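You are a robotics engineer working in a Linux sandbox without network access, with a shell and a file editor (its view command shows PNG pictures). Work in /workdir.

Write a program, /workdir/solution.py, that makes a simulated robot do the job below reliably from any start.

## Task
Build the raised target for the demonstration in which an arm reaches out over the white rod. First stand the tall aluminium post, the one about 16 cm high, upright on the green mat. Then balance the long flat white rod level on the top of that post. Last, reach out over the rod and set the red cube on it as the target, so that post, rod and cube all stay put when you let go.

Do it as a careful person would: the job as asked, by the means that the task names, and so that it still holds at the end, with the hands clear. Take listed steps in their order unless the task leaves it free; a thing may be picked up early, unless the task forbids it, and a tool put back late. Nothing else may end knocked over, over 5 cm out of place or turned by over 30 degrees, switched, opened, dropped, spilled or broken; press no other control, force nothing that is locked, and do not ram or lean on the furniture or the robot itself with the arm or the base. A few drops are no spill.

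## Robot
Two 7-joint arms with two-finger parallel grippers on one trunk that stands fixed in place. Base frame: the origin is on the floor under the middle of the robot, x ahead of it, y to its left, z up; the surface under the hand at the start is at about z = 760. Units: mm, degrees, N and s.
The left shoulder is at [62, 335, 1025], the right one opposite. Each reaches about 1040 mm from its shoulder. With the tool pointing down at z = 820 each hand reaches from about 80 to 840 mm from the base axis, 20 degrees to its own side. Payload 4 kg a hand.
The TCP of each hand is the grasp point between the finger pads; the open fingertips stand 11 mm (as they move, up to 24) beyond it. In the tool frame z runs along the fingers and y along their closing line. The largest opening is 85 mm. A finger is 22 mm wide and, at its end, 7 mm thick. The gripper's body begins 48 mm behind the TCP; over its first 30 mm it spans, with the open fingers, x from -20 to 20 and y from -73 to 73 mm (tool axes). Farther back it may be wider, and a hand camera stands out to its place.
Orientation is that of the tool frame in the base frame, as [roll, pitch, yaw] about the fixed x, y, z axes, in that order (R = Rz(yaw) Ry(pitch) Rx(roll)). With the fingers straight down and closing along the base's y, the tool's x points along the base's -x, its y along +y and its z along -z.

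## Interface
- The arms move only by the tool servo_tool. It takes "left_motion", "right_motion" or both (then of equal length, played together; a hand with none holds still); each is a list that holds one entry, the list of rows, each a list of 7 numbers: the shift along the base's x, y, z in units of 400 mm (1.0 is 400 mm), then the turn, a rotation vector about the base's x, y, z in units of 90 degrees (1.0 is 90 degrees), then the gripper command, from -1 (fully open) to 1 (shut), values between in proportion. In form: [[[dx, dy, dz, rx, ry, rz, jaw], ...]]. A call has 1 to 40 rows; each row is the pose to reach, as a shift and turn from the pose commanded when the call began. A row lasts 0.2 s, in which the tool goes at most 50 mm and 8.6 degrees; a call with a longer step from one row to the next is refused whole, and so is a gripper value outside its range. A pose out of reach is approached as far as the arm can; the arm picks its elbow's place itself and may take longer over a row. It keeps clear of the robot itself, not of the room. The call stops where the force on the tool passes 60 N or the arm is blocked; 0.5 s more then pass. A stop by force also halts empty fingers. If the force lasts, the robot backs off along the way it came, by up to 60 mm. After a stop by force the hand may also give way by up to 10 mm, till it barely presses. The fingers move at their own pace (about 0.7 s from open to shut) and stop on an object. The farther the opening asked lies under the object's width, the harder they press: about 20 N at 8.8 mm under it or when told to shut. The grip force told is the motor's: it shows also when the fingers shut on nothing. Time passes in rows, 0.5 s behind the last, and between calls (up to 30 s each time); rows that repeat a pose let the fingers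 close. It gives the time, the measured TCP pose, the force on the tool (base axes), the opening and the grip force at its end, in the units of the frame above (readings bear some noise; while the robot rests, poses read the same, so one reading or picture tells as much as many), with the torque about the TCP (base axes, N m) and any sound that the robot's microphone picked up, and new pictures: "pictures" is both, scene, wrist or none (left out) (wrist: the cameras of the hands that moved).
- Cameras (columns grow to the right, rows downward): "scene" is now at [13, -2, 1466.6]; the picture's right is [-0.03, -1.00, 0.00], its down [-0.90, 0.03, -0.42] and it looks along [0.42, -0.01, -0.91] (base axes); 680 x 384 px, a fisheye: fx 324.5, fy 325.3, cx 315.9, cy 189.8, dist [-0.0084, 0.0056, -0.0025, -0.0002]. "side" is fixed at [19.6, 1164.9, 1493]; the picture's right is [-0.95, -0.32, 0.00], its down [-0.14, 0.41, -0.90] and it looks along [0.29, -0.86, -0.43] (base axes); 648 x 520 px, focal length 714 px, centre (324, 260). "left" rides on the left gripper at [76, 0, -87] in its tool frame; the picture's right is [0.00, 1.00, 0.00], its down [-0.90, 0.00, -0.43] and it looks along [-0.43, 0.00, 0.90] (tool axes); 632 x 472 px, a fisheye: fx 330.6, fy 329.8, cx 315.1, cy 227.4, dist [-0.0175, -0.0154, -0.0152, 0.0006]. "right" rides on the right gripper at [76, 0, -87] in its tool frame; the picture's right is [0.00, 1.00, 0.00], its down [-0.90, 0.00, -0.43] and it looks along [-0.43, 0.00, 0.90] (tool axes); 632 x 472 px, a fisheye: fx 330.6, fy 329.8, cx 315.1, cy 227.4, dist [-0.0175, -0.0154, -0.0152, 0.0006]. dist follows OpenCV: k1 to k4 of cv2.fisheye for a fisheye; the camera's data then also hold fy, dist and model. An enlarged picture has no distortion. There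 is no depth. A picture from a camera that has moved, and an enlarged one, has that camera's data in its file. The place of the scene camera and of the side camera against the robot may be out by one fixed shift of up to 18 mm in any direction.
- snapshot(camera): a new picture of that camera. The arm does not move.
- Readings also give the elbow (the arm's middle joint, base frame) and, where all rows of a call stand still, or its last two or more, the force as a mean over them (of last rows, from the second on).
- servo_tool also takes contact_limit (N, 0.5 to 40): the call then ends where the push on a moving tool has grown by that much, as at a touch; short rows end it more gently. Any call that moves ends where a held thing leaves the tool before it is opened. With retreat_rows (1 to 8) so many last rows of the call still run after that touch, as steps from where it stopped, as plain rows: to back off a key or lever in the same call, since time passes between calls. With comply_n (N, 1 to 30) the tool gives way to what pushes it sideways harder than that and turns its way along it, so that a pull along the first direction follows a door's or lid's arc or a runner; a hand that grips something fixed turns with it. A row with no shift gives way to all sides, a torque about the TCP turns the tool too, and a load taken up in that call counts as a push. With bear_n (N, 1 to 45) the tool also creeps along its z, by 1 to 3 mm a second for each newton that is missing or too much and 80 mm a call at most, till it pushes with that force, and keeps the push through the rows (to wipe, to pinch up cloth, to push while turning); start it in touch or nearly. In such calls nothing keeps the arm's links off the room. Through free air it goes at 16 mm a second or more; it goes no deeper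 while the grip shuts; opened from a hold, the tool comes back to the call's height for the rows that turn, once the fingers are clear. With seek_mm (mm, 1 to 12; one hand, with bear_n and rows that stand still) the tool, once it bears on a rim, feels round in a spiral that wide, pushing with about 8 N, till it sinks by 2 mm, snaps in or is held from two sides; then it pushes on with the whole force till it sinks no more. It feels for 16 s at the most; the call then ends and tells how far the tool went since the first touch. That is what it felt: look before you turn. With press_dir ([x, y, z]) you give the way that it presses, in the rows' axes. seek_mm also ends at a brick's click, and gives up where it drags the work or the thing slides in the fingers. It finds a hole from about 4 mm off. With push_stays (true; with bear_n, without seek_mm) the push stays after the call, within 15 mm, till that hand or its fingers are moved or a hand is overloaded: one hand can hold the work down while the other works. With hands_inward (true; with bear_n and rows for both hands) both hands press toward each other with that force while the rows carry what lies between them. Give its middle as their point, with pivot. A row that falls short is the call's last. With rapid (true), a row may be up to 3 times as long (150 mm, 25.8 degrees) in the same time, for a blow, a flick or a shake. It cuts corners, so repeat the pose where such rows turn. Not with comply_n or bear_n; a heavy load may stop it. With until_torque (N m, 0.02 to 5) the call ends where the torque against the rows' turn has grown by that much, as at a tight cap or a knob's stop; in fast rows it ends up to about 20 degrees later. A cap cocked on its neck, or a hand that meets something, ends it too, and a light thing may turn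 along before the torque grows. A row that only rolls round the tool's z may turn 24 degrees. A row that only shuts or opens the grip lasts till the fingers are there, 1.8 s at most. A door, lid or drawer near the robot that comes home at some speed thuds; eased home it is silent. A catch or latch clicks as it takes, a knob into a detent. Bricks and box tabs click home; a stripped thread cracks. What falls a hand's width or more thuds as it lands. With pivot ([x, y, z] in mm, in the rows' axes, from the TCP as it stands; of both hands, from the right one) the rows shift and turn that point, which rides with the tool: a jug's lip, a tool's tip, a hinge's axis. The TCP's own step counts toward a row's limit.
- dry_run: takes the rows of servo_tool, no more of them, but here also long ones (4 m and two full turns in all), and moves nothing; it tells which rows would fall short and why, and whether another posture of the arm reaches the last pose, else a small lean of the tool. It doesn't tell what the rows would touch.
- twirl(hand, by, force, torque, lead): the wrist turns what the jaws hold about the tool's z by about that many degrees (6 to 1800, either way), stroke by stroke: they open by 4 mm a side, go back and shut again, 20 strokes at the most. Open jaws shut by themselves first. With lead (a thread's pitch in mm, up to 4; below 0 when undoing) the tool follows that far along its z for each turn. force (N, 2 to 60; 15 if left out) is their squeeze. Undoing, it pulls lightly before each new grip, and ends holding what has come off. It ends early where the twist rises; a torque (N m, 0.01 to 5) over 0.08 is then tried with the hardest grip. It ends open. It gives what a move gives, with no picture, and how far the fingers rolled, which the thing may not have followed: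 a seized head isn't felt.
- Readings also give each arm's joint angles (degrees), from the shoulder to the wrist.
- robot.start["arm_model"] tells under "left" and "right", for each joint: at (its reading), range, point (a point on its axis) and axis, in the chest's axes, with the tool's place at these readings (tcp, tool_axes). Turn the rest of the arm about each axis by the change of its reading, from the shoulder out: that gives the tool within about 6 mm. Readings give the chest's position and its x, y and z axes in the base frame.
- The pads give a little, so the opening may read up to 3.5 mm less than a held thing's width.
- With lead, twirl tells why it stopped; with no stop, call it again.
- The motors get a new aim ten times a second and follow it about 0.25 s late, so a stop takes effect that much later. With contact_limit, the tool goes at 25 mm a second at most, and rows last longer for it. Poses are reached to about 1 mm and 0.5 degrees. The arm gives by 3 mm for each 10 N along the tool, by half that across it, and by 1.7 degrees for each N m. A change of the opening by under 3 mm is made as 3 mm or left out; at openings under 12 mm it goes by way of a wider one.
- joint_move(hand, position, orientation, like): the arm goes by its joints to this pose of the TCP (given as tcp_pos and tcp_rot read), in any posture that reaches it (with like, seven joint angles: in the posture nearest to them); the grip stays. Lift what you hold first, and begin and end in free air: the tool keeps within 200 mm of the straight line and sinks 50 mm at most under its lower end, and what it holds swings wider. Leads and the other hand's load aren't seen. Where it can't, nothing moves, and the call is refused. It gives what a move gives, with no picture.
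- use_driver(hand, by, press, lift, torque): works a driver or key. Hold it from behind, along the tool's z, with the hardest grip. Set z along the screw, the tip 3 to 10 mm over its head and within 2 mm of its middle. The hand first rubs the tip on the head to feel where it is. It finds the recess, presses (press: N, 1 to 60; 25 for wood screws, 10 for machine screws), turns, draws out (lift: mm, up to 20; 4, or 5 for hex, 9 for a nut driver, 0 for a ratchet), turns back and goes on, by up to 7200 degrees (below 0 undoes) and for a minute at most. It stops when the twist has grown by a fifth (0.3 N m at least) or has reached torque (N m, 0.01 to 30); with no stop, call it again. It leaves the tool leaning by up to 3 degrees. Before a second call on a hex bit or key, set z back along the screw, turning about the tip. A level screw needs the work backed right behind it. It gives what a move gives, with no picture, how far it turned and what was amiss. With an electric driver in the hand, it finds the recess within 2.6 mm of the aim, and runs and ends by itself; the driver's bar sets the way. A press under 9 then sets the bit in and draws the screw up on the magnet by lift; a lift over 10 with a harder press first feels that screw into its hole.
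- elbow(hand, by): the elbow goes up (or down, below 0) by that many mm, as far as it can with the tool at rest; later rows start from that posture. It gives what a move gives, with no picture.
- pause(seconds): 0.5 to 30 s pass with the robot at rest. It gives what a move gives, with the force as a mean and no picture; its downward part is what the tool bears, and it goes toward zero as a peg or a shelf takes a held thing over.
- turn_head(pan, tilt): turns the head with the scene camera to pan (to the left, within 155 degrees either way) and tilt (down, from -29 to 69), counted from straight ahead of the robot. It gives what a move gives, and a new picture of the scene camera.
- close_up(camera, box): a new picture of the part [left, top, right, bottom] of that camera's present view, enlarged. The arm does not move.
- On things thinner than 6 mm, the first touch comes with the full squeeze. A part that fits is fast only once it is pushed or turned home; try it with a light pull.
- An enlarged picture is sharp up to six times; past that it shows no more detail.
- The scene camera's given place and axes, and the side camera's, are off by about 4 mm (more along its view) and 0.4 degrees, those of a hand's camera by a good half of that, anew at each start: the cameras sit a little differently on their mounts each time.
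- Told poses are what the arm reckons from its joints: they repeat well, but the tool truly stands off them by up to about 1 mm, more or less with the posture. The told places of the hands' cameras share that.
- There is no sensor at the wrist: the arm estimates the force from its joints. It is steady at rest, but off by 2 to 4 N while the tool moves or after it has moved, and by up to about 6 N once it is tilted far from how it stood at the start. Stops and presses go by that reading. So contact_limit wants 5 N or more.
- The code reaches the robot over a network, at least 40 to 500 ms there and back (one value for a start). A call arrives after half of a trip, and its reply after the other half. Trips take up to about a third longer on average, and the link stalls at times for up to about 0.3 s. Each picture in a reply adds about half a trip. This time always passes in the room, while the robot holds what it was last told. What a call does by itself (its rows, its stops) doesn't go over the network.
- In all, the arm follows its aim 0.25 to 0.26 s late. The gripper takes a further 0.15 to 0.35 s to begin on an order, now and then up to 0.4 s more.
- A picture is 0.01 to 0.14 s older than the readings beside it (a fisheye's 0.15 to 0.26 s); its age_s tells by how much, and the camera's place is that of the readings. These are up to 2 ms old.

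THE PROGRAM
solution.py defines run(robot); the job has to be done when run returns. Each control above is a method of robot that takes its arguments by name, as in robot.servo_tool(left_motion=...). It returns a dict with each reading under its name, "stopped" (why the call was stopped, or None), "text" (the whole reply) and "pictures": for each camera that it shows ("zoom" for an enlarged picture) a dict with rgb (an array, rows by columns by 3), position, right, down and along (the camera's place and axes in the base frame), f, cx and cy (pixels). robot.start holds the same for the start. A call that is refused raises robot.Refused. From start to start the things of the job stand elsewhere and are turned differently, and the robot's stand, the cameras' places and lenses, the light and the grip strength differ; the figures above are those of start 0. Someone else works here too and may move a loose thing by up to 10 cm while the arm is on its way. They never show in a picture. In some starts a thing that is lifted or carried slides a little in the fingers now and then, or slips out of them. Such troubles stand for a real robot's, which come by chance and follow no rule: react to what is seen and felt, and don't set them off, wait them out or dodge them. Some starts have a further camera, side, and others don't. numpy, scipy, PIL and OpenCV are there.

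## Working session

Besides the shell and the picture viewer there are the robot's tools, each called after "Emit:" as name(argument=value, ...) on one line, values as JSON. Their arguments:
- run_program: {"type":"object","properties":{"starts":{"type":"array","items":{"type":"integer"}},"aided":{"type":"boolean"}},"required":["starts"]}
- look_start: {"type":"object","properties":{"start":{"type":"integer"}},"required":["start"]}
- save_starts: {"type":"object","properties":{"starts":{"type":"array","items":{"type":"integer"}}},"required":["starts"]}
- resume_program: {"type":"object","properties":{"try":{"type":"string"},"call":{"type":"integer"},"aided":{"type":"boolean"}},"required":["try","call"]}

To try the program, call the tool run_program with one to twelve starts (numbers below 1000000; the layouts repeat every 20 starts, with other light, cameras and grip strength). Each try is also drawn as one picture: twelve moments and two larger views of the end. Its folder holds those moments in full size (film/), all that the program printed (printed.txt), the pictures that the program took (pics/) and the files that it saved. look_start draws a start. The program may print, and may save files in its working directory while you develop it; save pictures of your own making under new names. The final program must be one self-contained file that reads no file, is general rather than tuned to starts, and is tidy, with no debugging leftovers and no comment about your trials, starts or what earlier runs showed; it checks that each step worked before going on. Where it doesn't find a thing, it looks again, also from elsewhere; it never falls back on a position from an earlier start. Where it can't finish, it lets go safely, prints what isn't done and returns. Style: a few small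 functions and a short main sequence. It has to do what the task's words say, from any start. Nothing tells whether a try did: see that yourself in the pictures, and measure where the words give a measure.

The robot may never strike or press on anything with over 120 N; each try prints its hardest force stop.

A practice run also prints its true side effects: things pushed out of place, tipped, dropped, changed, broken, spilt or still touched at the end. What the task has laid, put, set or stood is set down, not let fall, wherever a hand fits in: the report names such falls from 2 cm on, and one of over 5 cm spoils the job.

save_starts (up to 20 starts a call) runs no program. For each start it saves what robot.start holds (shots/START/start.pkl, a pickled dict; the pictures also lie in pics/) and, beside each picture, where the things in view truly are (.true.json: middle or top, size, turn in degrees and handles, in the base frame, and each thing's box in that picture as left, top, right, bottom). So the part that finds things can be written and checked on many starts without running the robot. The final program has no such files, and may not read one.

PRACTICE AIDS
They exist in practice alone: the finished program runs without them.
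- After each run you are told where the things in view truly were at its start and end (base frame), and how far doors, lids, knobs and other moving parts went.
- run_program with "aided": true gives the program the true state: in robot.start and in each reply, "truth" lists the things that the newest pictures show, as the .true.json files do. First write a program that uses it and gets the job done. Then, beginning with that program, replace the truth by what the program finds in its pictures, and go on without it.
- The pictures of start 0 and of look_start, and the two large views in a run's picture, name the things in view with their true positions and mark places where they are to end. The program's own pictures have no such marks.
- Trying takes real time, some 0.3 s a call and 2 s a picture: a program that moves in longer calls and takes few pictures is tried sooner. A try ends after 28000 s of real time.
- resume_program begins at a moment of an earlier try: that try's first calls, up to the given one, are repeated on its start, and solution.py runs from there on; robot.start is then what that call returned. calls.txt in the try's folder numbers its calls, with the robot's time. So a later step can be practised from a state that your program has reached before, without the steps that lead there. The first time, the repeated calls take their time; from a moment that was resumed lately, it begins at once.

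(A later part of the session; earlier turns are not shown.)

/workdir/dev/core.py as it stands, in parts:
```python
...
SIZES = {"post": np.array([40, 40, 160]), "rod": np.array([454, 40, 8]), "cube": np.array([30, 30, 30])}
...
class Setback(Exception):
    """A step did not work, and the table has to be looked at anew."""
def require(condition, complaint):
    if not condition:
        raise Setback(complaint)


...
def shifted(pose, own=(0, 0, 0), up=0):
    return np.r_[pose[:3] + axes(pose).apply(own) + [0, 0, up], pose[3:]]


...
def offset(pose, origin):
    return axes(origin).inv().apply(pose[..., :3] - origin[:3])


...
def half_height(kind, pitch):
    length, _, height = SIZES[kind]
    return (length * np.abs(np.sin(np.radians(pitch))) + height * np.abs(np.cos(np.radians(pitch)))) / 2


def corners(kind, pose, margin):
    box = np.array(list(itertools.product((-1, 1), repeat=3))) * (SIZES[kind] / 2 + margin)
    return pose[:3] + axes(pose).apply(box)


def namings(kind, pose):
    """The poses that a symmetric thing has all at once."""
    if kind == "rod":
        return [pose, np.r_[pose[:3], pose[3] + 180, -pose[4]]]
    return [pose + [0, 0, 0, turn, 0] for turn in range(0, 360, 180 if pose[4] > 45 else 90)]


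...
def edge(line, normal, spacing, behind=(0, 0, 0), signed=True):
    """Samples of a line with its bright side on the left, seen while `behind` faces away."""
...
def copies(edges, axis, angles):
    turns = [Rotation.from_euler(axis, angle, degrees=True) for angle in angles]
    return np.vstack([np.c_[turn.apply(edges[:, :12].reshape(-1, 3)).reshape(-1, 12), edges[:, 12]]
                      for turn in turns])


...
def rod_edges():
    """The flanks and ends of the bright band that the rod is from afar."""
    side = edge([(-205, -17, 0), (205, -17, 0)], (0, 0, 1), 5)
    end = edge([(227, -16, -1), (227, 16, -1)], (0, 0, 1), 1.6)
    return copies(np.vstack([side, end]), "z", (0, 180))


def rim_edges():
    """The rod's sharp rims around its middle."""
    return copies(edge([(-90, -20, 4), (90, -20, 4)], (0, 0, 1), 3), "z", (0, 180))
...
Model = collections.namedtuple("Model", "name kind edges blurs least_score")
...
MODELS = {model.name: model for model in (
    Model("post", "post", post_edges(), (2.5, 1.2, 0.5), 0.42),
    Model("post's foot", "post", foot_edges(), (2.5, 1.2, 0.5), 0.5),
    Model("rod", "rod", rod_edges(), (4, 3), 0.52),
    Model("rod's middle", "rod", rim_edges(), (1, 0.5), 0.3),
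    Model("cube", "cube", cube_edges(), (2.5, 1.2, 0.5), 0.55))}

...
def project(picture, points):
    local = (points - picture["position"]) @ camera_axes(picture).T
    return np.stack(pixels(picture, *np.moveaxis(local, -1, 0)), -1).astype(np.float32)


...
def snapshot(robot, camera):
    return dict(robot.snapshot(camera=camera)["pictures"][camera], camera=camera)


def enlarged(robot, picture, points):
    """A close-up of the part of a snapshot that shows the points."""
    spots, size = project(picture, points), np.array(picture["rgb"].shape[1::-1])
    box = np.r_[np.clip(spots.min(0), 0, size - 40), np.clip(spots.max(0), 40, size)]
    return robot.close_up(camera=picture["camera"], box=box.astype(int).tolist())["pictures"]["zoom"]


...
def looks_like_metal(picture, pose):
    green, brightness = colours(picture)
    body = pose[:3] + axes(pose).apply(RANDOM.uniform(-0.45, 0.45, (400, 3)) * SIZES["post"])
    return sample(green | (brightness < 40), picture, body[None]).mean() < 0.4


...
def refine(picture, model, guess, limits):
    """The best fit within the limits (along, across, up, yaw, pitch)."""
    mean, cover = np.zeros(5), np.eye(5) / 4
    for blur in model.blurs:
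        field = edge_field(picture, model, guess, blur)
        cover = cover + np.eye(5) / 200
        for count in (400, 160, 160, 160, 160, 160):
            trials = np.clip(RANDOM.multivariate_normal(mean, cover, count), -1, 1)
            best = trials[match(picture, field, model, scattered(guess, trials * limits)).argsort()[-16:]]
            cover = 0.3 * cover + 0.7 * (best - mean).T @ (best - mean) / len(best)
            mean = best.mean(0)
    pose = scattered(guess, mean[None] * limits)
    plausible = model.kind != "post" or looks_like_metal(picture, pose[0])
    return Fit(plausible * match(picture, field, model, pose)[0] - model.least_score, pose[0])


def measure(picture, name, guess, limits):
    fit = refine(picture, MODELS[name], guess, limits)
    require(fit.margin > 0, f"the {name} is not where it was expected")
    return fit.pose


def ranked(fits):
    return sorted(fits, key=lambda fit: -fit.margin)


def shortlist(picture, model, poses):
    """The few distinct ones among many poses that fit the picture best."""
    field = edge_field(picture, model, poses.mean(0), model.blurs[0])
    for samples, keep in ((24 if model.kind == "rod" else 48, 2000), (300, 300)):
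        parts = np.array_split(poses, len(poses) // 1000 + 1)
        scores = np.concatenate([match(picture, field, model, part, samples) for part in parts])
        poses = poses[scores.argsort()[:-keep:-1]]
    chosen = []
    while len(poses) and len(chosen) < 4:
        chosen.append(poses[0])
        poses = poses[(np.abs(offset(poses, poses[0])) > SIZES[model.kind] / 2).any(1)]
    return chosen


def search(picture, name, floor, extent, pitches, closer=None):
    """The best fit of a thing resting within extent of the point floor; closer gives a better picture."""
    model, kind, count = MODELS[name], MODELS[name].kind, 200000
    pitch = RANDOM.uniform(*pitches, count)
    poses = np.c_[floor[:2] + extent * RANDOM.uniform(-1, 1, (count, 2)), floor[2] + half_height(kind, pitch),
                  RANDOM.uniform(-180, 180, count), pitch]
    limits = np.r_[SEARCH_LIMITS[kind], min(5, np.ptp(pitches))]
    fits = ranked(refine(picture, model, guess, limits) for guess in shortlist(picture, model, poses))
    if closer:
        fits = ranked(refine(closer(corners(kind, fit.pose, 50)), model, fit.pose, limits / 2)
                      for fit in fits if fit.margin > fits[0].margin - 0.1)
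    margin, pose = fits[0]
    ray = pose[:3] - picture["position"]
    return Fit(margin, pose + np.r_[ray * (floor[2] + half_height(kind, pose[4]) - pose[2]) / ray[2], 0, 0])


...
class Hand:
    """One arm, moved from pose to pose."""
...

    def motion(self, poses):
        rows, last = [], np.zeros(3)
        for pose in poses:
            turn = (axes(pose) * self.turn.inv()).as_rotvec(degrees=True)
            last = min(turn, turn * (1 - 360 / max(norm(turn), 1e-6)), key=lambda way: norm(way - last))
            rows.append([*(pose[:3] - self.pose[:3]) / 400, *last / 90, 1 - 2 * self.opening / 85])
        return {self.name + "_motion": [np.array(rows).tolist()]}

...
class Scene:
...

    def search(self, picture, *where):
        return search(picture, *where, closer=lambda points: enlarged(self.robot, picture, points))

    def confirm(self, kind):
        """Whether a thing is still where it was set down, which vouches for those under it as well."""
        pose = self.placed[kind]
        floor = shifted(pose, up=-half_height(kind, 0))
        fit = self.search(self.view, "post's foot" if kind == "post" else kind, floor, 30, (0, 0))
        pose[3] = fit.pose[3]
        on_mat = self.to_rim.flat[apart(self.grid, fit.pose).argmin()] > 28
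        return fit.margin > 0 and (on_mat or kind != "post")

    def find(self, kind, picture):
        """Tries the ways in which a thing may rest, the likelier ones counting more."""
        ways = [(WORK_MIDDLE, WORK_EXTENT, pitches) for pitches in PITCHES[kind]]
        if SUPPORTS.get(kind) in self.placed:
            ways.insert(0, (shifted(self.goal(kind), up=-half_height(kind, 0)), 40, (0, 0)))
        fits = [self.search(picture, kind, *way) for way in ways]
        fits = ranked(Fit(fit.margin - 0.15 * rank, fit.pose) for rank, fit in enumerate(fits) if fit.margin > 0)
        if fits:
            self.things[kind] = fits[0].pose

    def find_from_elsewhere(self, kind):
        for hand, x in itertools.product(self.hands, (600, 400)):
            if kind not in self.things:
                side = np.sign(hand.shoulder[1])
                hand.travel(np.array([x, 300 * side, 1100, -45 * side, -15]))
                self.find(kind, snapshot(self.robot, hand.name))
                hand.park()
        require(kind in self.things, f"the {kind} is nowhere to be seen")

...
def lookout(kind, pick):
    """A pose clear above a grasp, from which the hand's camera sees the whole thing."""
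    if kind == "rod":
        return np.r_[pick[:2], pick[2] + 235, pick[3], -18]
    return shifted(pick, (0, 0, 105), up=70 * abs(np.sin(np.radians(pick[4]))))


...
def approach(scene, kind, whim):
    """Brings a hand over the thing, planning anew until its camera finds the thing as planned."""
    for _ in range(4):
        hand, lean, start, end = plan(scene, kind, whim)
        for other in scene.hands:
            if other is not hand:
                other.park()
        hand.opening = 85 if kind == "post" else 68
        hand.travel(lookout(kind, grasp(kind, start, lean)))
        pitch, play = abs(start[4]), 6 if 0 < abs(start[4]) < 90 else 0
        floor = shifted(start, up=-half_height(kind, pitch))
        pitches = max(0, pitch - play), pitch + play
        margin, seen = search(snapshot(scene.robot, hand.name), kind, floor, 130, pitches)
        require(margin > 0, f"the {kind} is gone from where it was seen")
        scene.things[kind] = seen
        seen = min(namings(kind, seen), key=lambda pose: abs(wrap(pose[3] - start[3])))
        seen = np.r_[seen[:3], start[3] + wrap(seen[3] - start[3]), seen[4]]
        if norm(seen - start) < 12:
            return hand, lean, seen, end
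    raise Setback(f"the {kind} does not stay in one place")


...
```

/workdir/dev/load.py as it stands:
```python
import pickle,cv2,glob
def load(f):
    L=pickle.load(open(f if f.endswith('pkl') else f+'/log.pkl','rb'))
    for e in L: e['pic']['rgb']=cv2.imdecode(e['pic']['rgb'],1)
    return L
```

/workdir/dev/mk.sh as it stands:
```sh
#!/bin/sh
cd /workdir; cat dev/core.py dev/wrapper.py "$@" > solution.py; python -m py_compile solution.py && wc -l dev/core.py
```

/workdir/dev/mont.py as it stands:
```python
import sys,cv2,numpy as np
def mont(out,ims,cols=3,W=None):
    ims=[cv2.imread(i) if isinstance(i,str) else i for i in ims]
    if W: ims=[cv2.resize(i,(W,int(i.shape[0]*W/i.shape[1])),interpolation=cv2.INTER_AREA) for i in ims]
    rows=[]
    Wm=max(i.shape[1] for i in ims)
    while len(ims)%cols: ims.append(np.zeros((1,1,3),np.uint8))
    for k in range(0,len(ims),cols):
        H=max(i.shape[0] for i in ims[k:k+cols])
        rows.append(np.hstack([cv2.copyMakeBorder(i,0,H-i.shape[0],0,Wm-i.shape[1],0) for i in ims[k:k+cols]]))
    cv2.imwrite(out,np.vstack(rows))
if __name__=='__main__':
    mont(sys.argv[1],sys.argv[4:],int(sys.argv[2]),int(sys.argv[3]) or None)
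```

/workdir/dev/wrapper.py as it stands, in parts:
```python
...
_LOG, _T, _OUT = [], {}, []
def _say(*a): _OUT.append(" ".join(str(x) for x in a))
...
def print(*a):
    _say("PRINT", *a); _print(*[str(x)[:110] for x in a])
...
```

View /workdir/dev/a.png

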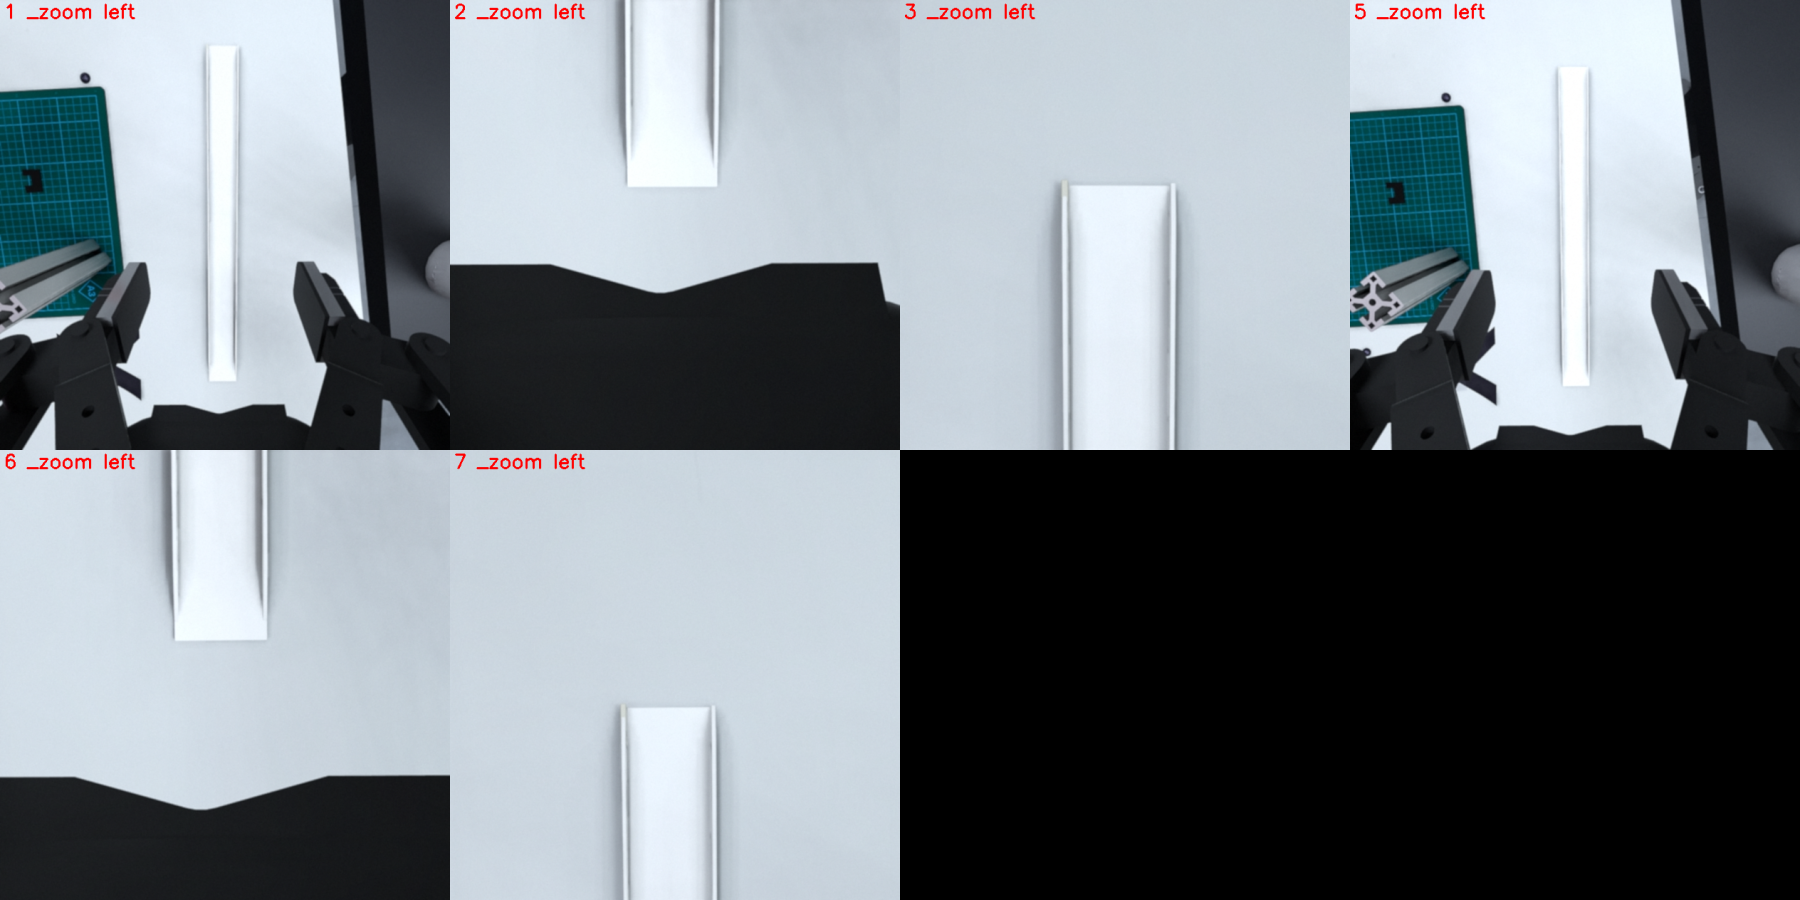

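```bash
cd /workdir && python - <<'E'
s=open('dev/core.py').read()
def sub(a,b,cnt=1):
    global s
    assert s.count(a)>=1,a
    s=s.replace(a,b,cnt)
sub('''    side = edge([(-205, -17, 0), (205, -17, 0)], (0, 0, 1), 5)
    end = edge([(227, -16, -1), (227, 16, -1)], (0, 0, 1), 1.6)
    return copies(np.vstack([side, end]), "z", (0, 180))
''','''    side = edge([(-205, -17, 0), (205, -17, 0)], (0, 0, 1), 5)
    return copies(np.vstack([side, end_edges()]), "z", (0, 180))


def end_edges():
    return edge([(227, -16, -1), (227, 16, -1)], (0, 0, 1), 1.6)
''')
sub('''    Model("cube",''','''    Model("rod's end", "rod", end_edges(), (3, 1), 0.6),
    Model("cube",''')
sub('''plausible = model.kind != "post" or looks_like_metal(picture, pose[0])''','''plausible = model.kind != "post" or guess[4] < 45 or looks_like_metal(picture, pose[0])''')
sub('''def shortlist(picture, model, poses):''','''def distinct(kind, poses):
    """Drops each pose that is close to an earlier one."""
    while len(poses):
        yield poses[0]
        poses = poses[(np.abs(offset(poses, poses[0])) > SIZES[kind] / 2 + 10).any(1)]


def shortlist(picture, model, poses):''')
sub('''    chosen = []
    while len(poses) and len(chosen) < 4:
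        chosen.append(poses[0])
        poses = poses[(np.abs(offset(poses, poses[0])) > SIZES[model.kind] / 2).any(1)]
    return chosen
''','''    return itertools.islice(distinct(model.kind, poses), 4)
''')
sub('''def search(picture, name, floor, extent, pitches, closer=None):
    """The best fit of a thing resting within extent of the point floor; closer gives a better picture."""
    model, kind, count = MODELS[name], MODELS[name].kind, 200000
''','''def search(robot, picture, kind, floor, extent, pitches):
    """The best fit of a thing resting within extent of the point floor, as judged in close-ups."""
    model, count = MODELS[kind], 200000
''')
sub('''    if closer:
        fits = ranked(refine(closer(corners(kind, fit.pose, 50)), model, fit.pose, limits / 2)
                      for fit in fits if fit.margin > fits[0].margin - 0.1)
    margin, pose = fits[0]
''','''    rivals = np.array([fit.pose for fit in fits if fit.margin > fits[0].margin - 0.1])
    margin, pose = ranked(refine(enlarged(robot, picture, corners(kind, guess, 50)), model, guess, limits / 2)
                          for guess in distinct(kind, rivals))[0]
''')
sub('''# Arms
''','''def centred(robot, picture, rod):
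    """The rod's pose, set along its length by close-ups of its ends."""
    fits = [refine(enlarged(robot, picture, corners("cube", shifted(pose, (227, 0, 0)), 45)),
                   MODELS["rod's end"], pose, (25, 0, 0, 0, 0)) for pose in namings("rod", rod)]
    middles = np.array([fit.pose[:3] for fit in fits if fit.margin > 0])
    require(len(middles) and norm(middles[0] - middles[-1]) < 14, "the ends of the rod are unclear")
    return np.r_[middles.mean(0), rod[3:]]


# Arms
''')
sub('''    def motion(self, poses):''','''    def look(self):
        """A picture from the hand's camera, without the rows that its own palm fills."""
        picture = snapshot(self.robot, self.name)
        palm = project(picture, shifted(self.pose, (22, 0, 48))[:3])
        return dict(picture, rgb=picture["rgb"][:int(palm[1])])

    def motion(self, poses):''')
sub('''    def search(self, picture, *where):
        return search(picture, *where, closer=lambda points: enlarged(self.robot, picture, points))

''','')
sub('''        floor = shifted(pose, up=-half_height(kind, 0))
        fit = self.search(self.view, "post's foot" if kind == "post" else kind, floor, 30, (0, 0))
        pose[3] = fit.pose[3]
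''','''        model = MODELS["post's foot" if kind == "post" else kind]
        fit = refine(enlarged(self.robot, self.view, corners(kind, pose, 70)), model, pose, (30, 30, 15, 5, 0))
''')
sub('''fits = [self.search(picture, kind, *way) for way in ways]''','''fits = [search(self.robot, picture, kind, *way) for way in ways]''')
sub('''search(snapshot(scene.robot, hand.name), kind, floor, 130, pitches)''','''search(scene.robot, picture, kind, floor, 130, pitches)''')
sub('''        pitches = max(0, pitch - play), pitch + play
''','''        picture, pitches = hand.look(), (max(0, pitch - play), pitch + play)
''')
sub('''            return hand, lean, seen, end
    raise Setback(f"the {kind} does''','''            return hand, lean, centred(scene.robot, picture, seen) if kind == "rod" else seen, end
    raise Setback(f"the {kind} does''')
s=s.replace('snapshot(scene.robot, hand.name)','hand.look()').replace('snapshot(self.robot, hand.name)','hand.look()')
sub('pick[2] + 235, pick[3], -18]','pick[2] + 265, pick[3], -19]')
sub('for count in (400, 160,','for count in (1000, 160,')
open('dev/core.py','w').write(s)
w=open('dev/wrapper.py').read()
w=w.replace('''    return fit
''','''    return fit
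_centred = centred
def centred(robot, picture, rod):
    out = _centred(robot, picture, rod)
    if "rod" in _T: _say("CENTRED before", offset(rod, np.r_[_T["rod"][:4], 0]), "after", offset(out, np.r_[_T["rod"][:4], 0]))
    return out
''')
open('dev/wrapper.py','w').write(w)
E
dev/mk.sh; cat > dev/t9.py <<'E'
import sys,glob; sys.path.insert(0,'dev')
from core import *
from load import load
from mont import mont
ims=[]
for d in sorted(glob.glob('runs/007*')+glob.glob('runs/006*'))[:9]:
    L=load(d); e=[e for e in L if e['tag']=='approach'][-1]; h=e['cam']
    class R: start=dict(e,**{h+'_elbow':0})
    hand=Hand(R,h); palm=project(e['pic'],shifted(hand.pose,(22,0,48))[:3]); print(palm)
    im=e['pic']['rgb'][...,::-1].copy(); cv2.line(im,(0,int(palm[1])),(632,int(palm[1])),(0,0,255)); ims.append(im[340:,150:480].copy())
mont('dev/a.png',ims,3,330)
E
python dev/t9.py
```

```text
676 dev/core.pyTraceback (most recent call last):
  File "/workdir/dev/t9.py", line 9, in <module>
    hand=Hand(R,h); palm=project(e['pic'],shifted(hand.pose,(22,0,48))[:3]); print(palm)
  File "/workdir/dev/core.py", line 315, in __init__
    self.note(robot.start)
    ~~~~~~~~~^^^^^^^^^^^^^
  File "/workdir/dev/core.py", line 318, in note
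    tool = Rotation.from_euler("xyz", reply[self.name + "_tcp_rot"], degrees=True)
                                      ~~~~~^^^^^^^^^^^^^^^^^^^^^^^^
KeyError: 'right_tcp_rot'
```

View /workdir/dev/a.png

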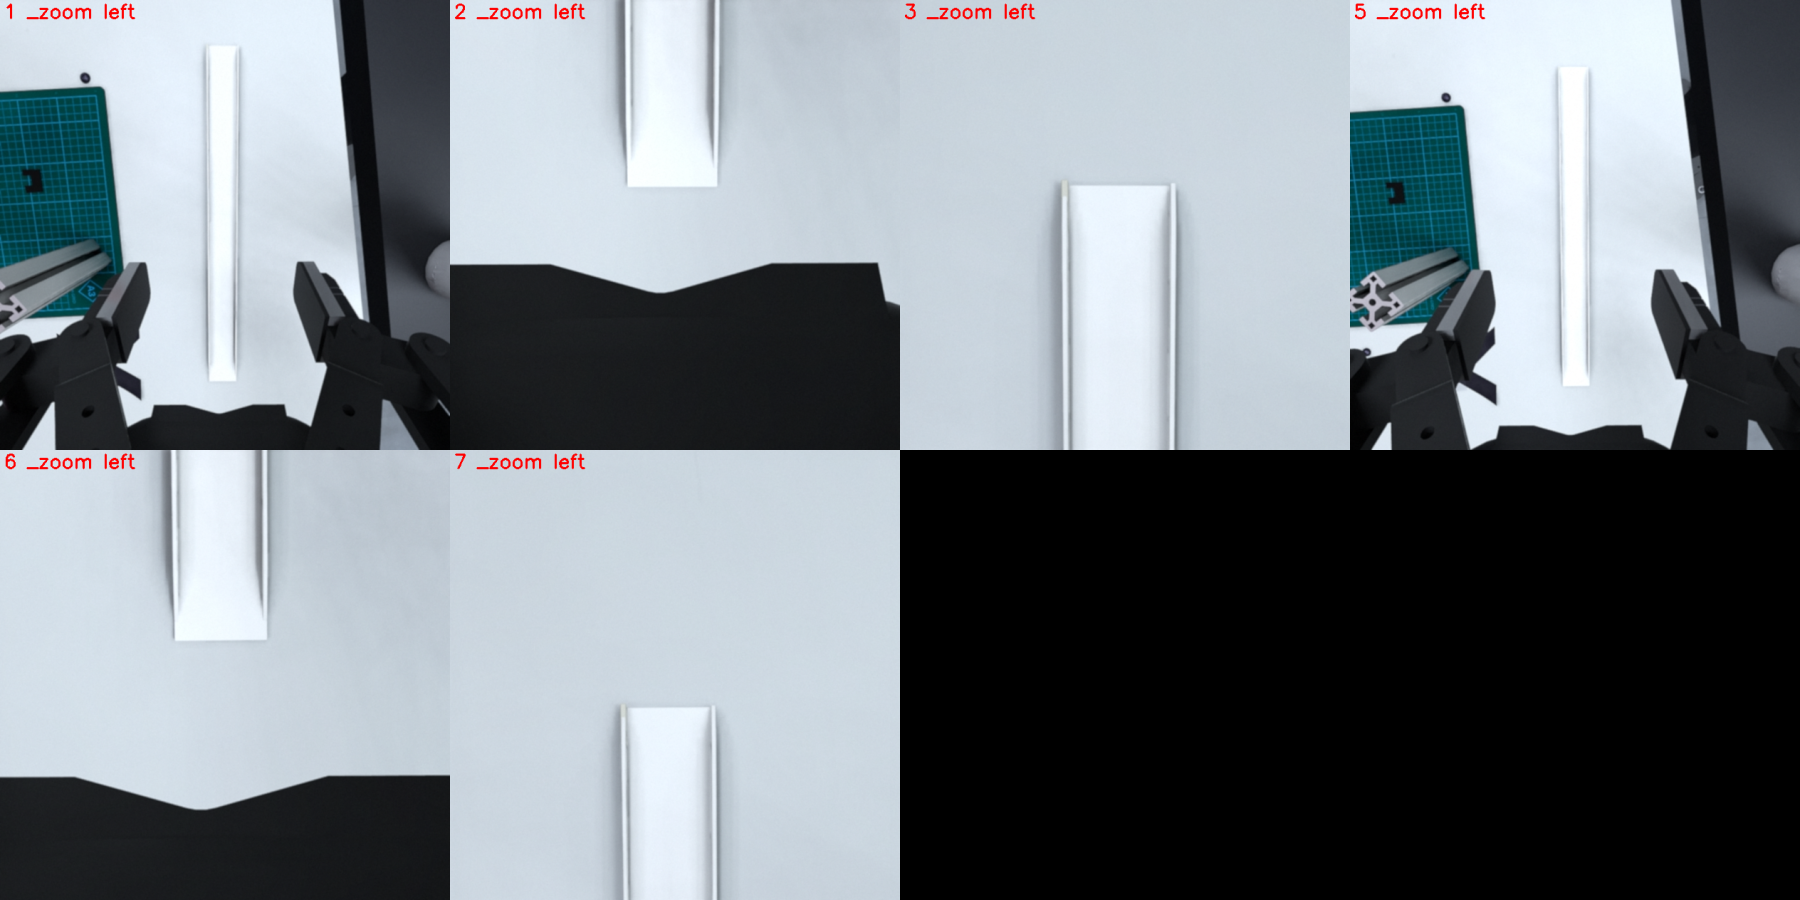

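```bash
cd /workdir && sed -i "s/e=\[e for e in L if e\['tag'\]=='approach'\]\[-1\]; h=e\['cam'\]/e=[e for e in L if e['tag']=='approach'][-1]; h=e['cam']; p=e['pic']; up=-np.array(p['along'])*.903+np.array(p['down'])*.43; fx=-np.array(p['along'])*.43-np.array(p['down'])*.903/; /class R/d; s/hand=Hand(R,h); palm=project(e\['pic'\],shifted(hand.pose,(22,0,48))\[:3\])/palm=project(p,p['position']+fx*(22-76)+up*(48-87))/" dev/t9.py; sed -i "s/up=-np.array(p\['along'\])\*.903+np.array(p\['down'\])\*.43/up=-np.array(p['along'])*.903+np.array(p['down'])*.43/" dev/t9.py; python dev/t9.py; python - <<'E'
import pickle
L=pickle.load(open('/workdir/runs/007_start15/log.pkl','rb'))
print([ (k) for k in L[33]])
E
```

```text
[315.0824  391.64627]
[315.09756 391.66913]
[315.0758  391.68765]
[315.07236 391.64987]
[315.0585  391.66428]
[315.12665 391.66864]
[315.08527 391.6694 ]
[315.12308 391.66925]
[315.09845 391.6247 ]
['tag', 'cam', 'pic', 'truth', 'call']
```

View /workdir/dev/a.png

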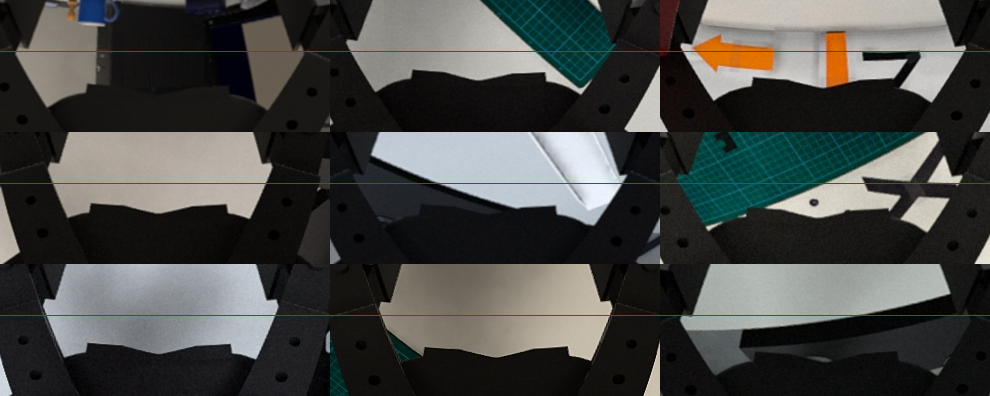

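```bash
cd /workdir && sed -i 's/shifted(self.pose, (22, 0, 48))/shifted(self.pose, (18, 0, 48))/' dev/core.py && dev/mk.sh; cat >> dev/summ.py <<'E'
    print('  ',*[re.sub(' +',' ',l) for l in L if l.startswith('CENTRED')])
E
```

```text
676 dev/core.py
```

Emit:
run_program(starts=[14,16,17,18], aided=true)

```text
start 14: the program ran to its end; ended at 249 s after 113 calls; force stops 0; side effects: none; picture: runs/009_start14/film.png
truly, at the start (base frame, mm): aluminium profile post middle [633.0, -143.0, 840.0], turned 66.0 degrees; green grid mat middle [786.0, 60.0, 761.0], turned -90.0 degrees; white rod middle [410.0, -60.0, 764.0], turned 89.0 degrees; aluminium post top top [633.0, -143.0, 920.0], turned 64.0 degrees; red cube middle [743.0, -137.0, 775.0], turned 19.0 degrees; paper letter x middle [648.0, 287.0, 762.0], turned -90.0 degrees; grave key middle [537.0, -409.0, 791.0], slid to -0.0 (shut 0.0, open 3.0); esc key middle [557.0, -399.0, 793.0], slid to -0.0 (shut 0.0, open 3.0); tab key middle [522.0, -422.0, 790.0], slid to -0.0 (shut 0.0, open 3.0); caps key middle [506.0, -432.0, 788.0], slid to -0.0 (shut 0.0, open 3.0); ctrl key middle [471.0, -447.0, 785.0], slid to -0.0 (shut 0.0, open 3.0); shift key middle [492.0, -445.0, 787.0], slid to -0.0 (shut 0.0, open 3.0); media web key middle [585.0, -390.0, 793.0], slid to -0.0 (shut 0.0, open 1.0); one key middle [546.0, -426.0, 791.0], slid to -0.0 (shut 0.0, open 3.0); grey ball stand middle [749.0, 67.0, 794.0], turned -90.0 degrees; letter q key middle [533.0, -443.0, 790.0], slid to -0.0 (shut 0.0, open 3.0)
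truly, at the end (base frame, mm): aluminium profile post middle [635.0, 146.0, 843.0], turned 75.0 degrees; green grid mat middle [786.0, 60.0, 761.0], turned -90.0 degrees; white rod middle [636.0, 144.0, 927.0], turned 75.0 degrees; aluminium post top top [635.0, 146.0, 923.0], turned 73.0 degrees; red cube middle [638.0, 146.0, 940.0], turned 75.0 degrees; alt key middle [494.0, -492.0, 785.0], slid to -0.0 (shut 0.0, open 3.0); space key middle [529.0, -562.0, 785.0], slid to -0.0 (shut 0.0, open 3.0); fn key middle [483.0, -471.0, 785.0], slid to -0.0 (shut 0.0, open 3.0); letter c key middle [523.0, -507.0, 787.0], slid to -0.0 (shut 0.0, open 3.0); letter v key middle [531.0, -524.0, 787.0], slid to -0.0 (shut 0.0, open 3.0); letter x key middle [514.0, -490.0, 787.0], slid to -0.0 (shut 0.0, open 3.0); ctrl key middle [471.0, -447.0, 785.0], slid to -0.0 (shut 0.0, open 3.0); letter b key middle [540.0, -541.0, 787.0], slid to -0.0 (shut 0.0, open 3.0); letter z key middle [505.0, -473.0, 787.0], slid to -0.0 (shut 0.0, open 3.0); letter n key middle [548.0, -558.0, 787.0], slid to -0.0 (shut 0.0, open 3.0); shift key middle [492.0, -445.0, 787.0], slid to -0.0 (shut 0.0, open 3.0)
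truly, parts that move: grave key slides from 0 (shut) to 3 (open) mm: -0 at the start, -0 to -0 on the way, -0 at the end; esc key slides from 0 (shut) to 3 (open) mm: -0 at the start, -0 to -0 on the way, -0 at the end; tab key slides from 0 (shut) to 3 (open) mm: -0 at the start, -0 to -0 on the way, -0 at the end; caps key slides from 0 (shut) to 3 (open) mm: -0 at the start, -0 to -0 on the way, -0 at the end; ctrl key slides from 0 (shut) to 3 (open) mm: -0 at the start, -0 to -0 on the way, -0 at the end; shift key slides from 0 (shut) to 3 (open) mm: -0 at the start, -0 to -0 on the way, -0 at the end; media web key slides from 0 (shut) to 1 (open) mm: -0 at the start, -0 to -0 on the way, -0 at the end; one key slides from 0 (shut) to 3 (open) mm: -0 at the start, -0 to -0 on the way, -0 at the end
Post, rod and cube are in place.

start 16: the program ran to its end; ended at 748 s after 359 calls; force stops 0; side effects: post tipped; post was dropped, not set down; picture: runs/009_start16/film.png
truly, at the start (base frame, mm): aluminium profile post middle [948.0, -195.0, 840.0], turned -28.0 degrees; green grid mat middle [786.0, 110.0, 761.0], turned -90.0 degrees; white rod middle [364.0, 186.0, 764.0], turned 102.0 degrees; aluminium post top top [948.0, -195.0, 920.0], turned -30.0 degrees; red cube middle [578.0, -86.0, 775.0], turned -114.0 degrees; esc key middle [557.0, -349.0, 793.0], slid to -0.0 (shut 0.0, open 3.0); grave key middle [537.0, -359.0, 791.0], slid to -0.0 (shut 0.0, open 3.0); tab key middle [522.0, -372.0, 790.0], slid to -0.0 (shut 0.0, open 3.0); media web key middle [585.0, -340.0, 793.0], slid to -0.0 (shut 0.0, open 1.0); caps key middle [506.0, -382.0, 788.0], slid to -0.0 (shut 0.0, open 3.0); one key middle [546.0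, -376.0, 791.0], slid to -0.0 (shut 0.0, open 3.0); ctrl key middle [472.0, -397.0, 785.0], slid to -0.0 (shut 0.0, open 3.0); shift key middle [492.0, -395.0, 787.0], slid to -0.0 (shut 0.0, open 3.0); media mail key middle [594.0, -357.0, 793.0], slid to -0.0 (shut 0.0, open 1.0); letter q key middle [533.0, -393.0, 790.0], slid to -0.0 (shut 0.0, open 3.0); function one key middle [574.0, -383.0, 793.0], slid to -0.0 (shut 0.0, open 3.0)
truly, at the end (base frame, mm): aluminium profile post middle [1044.0, -249.0, 780.0], turned -28.0 degrees; green grid mat middle [786.0, 110.0, 761.0], turned -90.0 degrees; white rod middle [364.0, 186.0, 764.0], turned 102.0 degrees; aluminium post top top [1115.0, -287.0, 780.0], turned -118.0 degrees; red cube middle [578.0, -86.0, 775.0], turned -114.0 degrees; space key middle [529.0, -512.0, 785.0], slid to -0.0 (shut 0.0, open 3.0); alt key middle [494.0, -442.0, 785.0], slid to -0.0 (shut 0.0, open 3.0); letter b key middle [540.0, -491.0, 787.0], slid to -0.0 (shut 0.0, open 3.0); letter n key middle [548.0, -508.0, 787.0], slid to -0.0 (shut 0.0, open 3.0); letter v key middle [531.0, -474.0, 787.0], slid to -0.0 (shut 0.0, open 3.0); letter m key middle [557.0, -525.0, 787.0], slid to -0.0 (shut 0.0, open 3.0); right alt key middle [564.0, -582.0, 785.0], slid to -0.0 (shut 0.0, open 3.0); letter c key middle [523.0, -457.0, 787.0], slid to -0.0 (shut 0.0, open 3.0); comma key middle [565.0, -542.0, 787.0], slid to -0.0 (shut 0.0, open 3.0); fn key middle [483.0, -421.0, 785.0], slid to -0.0 (shut 0.0, open 3.0); letter x key middle [514.0, -440.0, 787.0], slid to -0.0 (shut 0.0, open 3.0)
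truly, parts that move: esc key slides from 0 (shut) to 3 (open) mm: -0 at the start, -0 to -0 on the way, -0 at the end; grave key slides from 0 (shut) to 3 (open) mm: -0 at the start, -0 to -0 on the way, -0 at the end; tab key slides from 0 (shut) to 3 (open) mm: -0 at the start, -0 to -0 on the way, -0 at the end; media web key slides from 0 (shut) to 1 (open) mm: -0 at the start, -0 to -0 on the way, -0 at the end; caps key slides from 0 (shut) to 3 (open) mm: -0 at the start, -0 to -0 on the way, -0 at the end; one key slides from 0 (shut) to 3 (open) mm: -0 at the start, -0 to -0 on the way, -0 at the end; ctrl key slides from 0 (shut) to 3 (open) mm: -0 at the start, -0 to -0 on the way, -0 at the end; shift key slides from 0 (shut) to 3 (open) mm: -0 at the start, -0 to -0 on the way, -0 at the end
Setback: stopped in row 4 (right hand): the held thing left the tool; the commanded pose is now the measured one
Setback: the post is gone from where it was seen
Setback: the post is gone from where it was seen
Setback: the post is gone from where it was seen
Setback: the post is gone from where it was seen
Setback: the post is gone from where it was seen
Setback: the post is gone from where it was seen
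Setback: the post is gone from where it was seen
Setback: the post is gone from where it was seen
Setback: the post is gone from where it was seen
Setback: the post is gone from where it was seen
Setback: the post is gone from where it was seen
Setback: the post is gone from where it was seen
Setback: the post is gone from where it was seen
Not in place: post, rod, cube

start 17: the program ran to its end; ended at 274 s after 124 calls; force stops 0; side effects: none; picture: runs/009_start17/film.png
truly, at the start (base frame, mm): aluminium profile post middle [917.0, -246.0, 840.0], turned -163.0 degrees; green grid mat middle [786.0, 110.0, 761.0], turned -90.0 degrees; white rod middle [329.0, 38.0, 764.0], turned 88.0 degrees; aluminium post top top [917.0, -246.0, 920.0], turned -165.0 degrees; red cube middle [540.0, -77.0, 775.0], turned -94.0 degrees; ctrl key middle [471.0, -397.0, 785.0], slid to -0.0 (shut 0.0, open 3.0); caps key middle [506.0, -382.0, 788.0], slid to -0.0 (shut 0.0, open 3.0); grave key middle [537.0, -359.0, 791.0], slid to -0.0 (shut 0.0, open 3.0); tab key middle [522.0, -372.0, 790.0], slid to -0.0 (shut 0.0, open 3.0); shift key middle [492.0, -395.0, 787.0], slid to -0.0 (shut 0.0, open 3.0); esc key middle [557.0, -349.0, 793.0], slid to -0.0 (shut 0.0, open 3.0); one key middle [546.0, -376.0, 791.0], slid to -0.0 (shut 0.0, open 3.0); letter q key middle [533.0, -393.0, 790.0], slid to -0.0 (shut 0.0, open 3.0); fn key middle [483.0, -421.0, 785.0], slid to -0.0 (shut 0.0, open 3.0); letter a key middle [518.0, -406.0, 788.0], slid to -0.0 (shut 0.0, open 3.0); media web key middle [585.0, -340.0, 793.0], slid to -0.0 (shut 0.0, open 1.0)
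truly, at the end (base frame, mm): aluminium profile post middle [620.0, 184.0, 843.0], turned -165.0 degrees; green grid mat middle [786.0, 110.0, 761.0], turned -90.0 degrees; white rod middle [622.0, 185.0, 927.0], turned 105.0 degrees; aluminium post top top [620.0, 184.0, 923.0], turned -167.0 degrees; red cube middle [622.0, 183.0, 940.0], turned -165.0 degrees; space key middle [529.0, -512.0, 785.0], slid to -0.0 (shut 0.0, open 3.0); alt key middle [494.0, -442.0, 785.0], slid to -0.0 (shut 0.0, open 3.0); letter b key middle [540.0, -491.0, 787.0], slid to -0.0 (shut 0.0, open 3.0); letter n key middle [548.0, -508.0, 787.0], slid to -0.0 (shut 0.0, open 3.0); letter v key middle [531.0, -474.0, 787.0], slid to -0.0 (shut 0.0, open 3.0); letter m key middle [557.0, -525.0, 787.0], slid to -0.0 (shut 0.0, open 3.0); right alt key middle [564.0, -582.0, 785.0], slid to -0.0 (shut 0.0, open 3.0); letter c key middle [523.0, -457.0, 787.0], slid to -0.0 (shut 0.0, open 3.0); comma key middle [565.0, -542.0, 787.0], slid to -0.0 (shut 0.0, open 3.0); fn key middle [483.0, -421.0, 785.0], slid to -0.0 (shut 0.0, open 3.0); letter x key middle [514.0, -440.0, 787.0], slid to -0.0 (shut 0.0, open 3.0)
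truly, parts that move: ctrl key slides from 0 (shut) to 3 (open) mm: -0 at the start, -0 to -0 on the way, -0 at the end; caps key slides from 0 (shut) to 3 (open) mm: -0 at the start, -0 to -0 on the way, -0 at the end; grave key slides from 0 (shut) to 3 (open) mm: -0 at the start, -0 to -0 on the way, -0 at the end; tab key slides from 0 (shut) to 3 (open) mm: -0 at the start, -0 to -0 on the way, -0 at the end; shift key slides from 0 (shut) to 3 (open) mm: -0 at the start, -0 to -0 on the way, -0 at the end; esc key slides from 0 (shut) to 3 (open) mm: -0 at the start, -0 to -0 on the way, -0 at the end; one key slides from 0 (shut) to 3 (open) mm: -0 at the start, -0 to -0 on the way, -0 at the end; letter q key slides from 0 (shut) to 3 (open) mm: -0 at the start, -0 to -0 on the way, -0 at the end
Setback: it found no way there; nothing moved
Post, rod and cube are in place.

start 18: the program ran to its end; ended at 288 s after 120 calls; force stops 0; side effects: none; picture: runs/009_start18/film.png
truly, at the start (base frame, mm): aluminium profile post middle [669.0, -188.0, 840.0], turned -29.0 degrees; green grid mat middle [736.0, 160.0, 761.0], turned -90.0 degrees; white rod middle [301.0, 194.0, 764.0], turned -91.0 degrees; aluminium post top top [669.0, -188.0, 920.0], turned -31.0 degrees; red cube middle [497.0, -192.0, 775.0], turned -153.0 degrees; esc key middle [507.0, -299.0, 793.0], slid to -0.0 (shut 0.0, open 3.0); grave key middle [487.0, -309.0, 791.0], slid to -0.0 (shut 0.0, open 3.0); media web key middle [535.0, -290.0, 793.0], slid to -0.0 (shut 0.0, open 1.0); one key middle [496.0, -326.0, 791.0], slid to -0.0 (shut 0.0, open 3.0); tab key middle [472.0, -322.0, 790.0], slid to -0.0 (shut 0.0, open 3.0); media mail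 key middle [543.0, -307.0, 793.0], slid to -0.0 (shut 0.0, open 1.0); function one key middle [524.0, -333.0, 793.0], slid to -0.0 (shut 0.0, open 3.0); caps key middle [456.0, -332.0, 788.0], slid to -0.0 (shut 0.0, open 3.0); two key middle [504.0, -343.0, 791.0], slid to -0.0 (shut 0.0, open 3.0); letter q key middle [483.0, -343.0, 790.0], slid to -0.0 (shut 0.0, open 3.0); media find key middle [552.0, -324.0, 793.0], slid to -0.0 (shut 0.0, open 1.0)
truly, at the end (base frame, mm): aluminium profile post middle [576.0, 234.0, 843.0], turned -15.0 degrees; green grid mat middle [736.0, 160.0, 761.0], turned -90.0 degrees; white rod middle [576.0, 231.0, 927.0], turned -90.0 degrees; aluminium post top top [576.0, 234.0, 923.0], turned -17.0 degrees; red cube middle [577.0, 229.0, 940.0], turned 180.0 degrees; right alt key middle [514.0, -532.0, 785.0], slid to -0.0 (shut 0.0, open 3.0); menu key middle [525.0, -553.0, 785.0], slid to -0.0 (shut 0.0, open 3.0); space key middle [479.0, -462.0, 785.0], slid to -0.0 (shut 0.0, open 3.0); right ctrl key middle [537.0, -577.0, 785.0], slid to -0.0 (shut 0.0, open 3.0); dot key middle [524.0, -509.0, 787.0], slid to -0.0 (shut 0.0, open 3.0); comma key middle [515.0, -492.0, 787.0], slid to -0.0 (shut 0.0, open 3.0); slash key middle [532.0, -526.0, 787.0], slid to -0.0 (shut 0.0, open 3.0); letter m key middle [507.0, -475.0, 787.0], slid to -0.0 (shut 0.0, open 3.0); right shift key middle [548.0, -557.0, 787.0], slid to -0.0 (shut 0.0, open 3.0); letter n key middle [498.0, -458.0, 787.0], slid to -0.0 (shut 0.0, open 3.0); left key middle [550.0, -603.0, 785.0], slid to -0.0 (shut 0.0, open 3.0)
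truly, parts that move: esc key slides from 0 (shut) to 3 (open) mm: -0 at the start, -0 to -0 on the way, -0 at the end; grave key slides from 0 (shut) to 3 (open) mm: -0 at the start, -0 to -0 on the way, -0 at the end; media web key slides from 0 (shut) to 1 (open) mm: -0 at the start, -0 to -0 on the way, -0 at the end; one key slides from 0 (shut) to 3 (open) mm: -0 at the start, -0 to -0 on the way, -0 at the end; tab key slides from 0 (shut) to 3 (open) mm: -0 at the start, -0 to -0 on the way, -0 at the end; media mail key slides from 0 (shut) to 1 (open) mm: -0 at the start, -0 to -0 on the way, -0 at the end; function one key slides from 0 (shut) to 3 (open) mm: -0 at the start, -0 to -0 on the way, -0 at the end; caps key slides from 0 (shut) to 3 (open) mm: -0 at the start, -0 to -0 on the way, -0 at the end
Post, rod and cube are in place.
```

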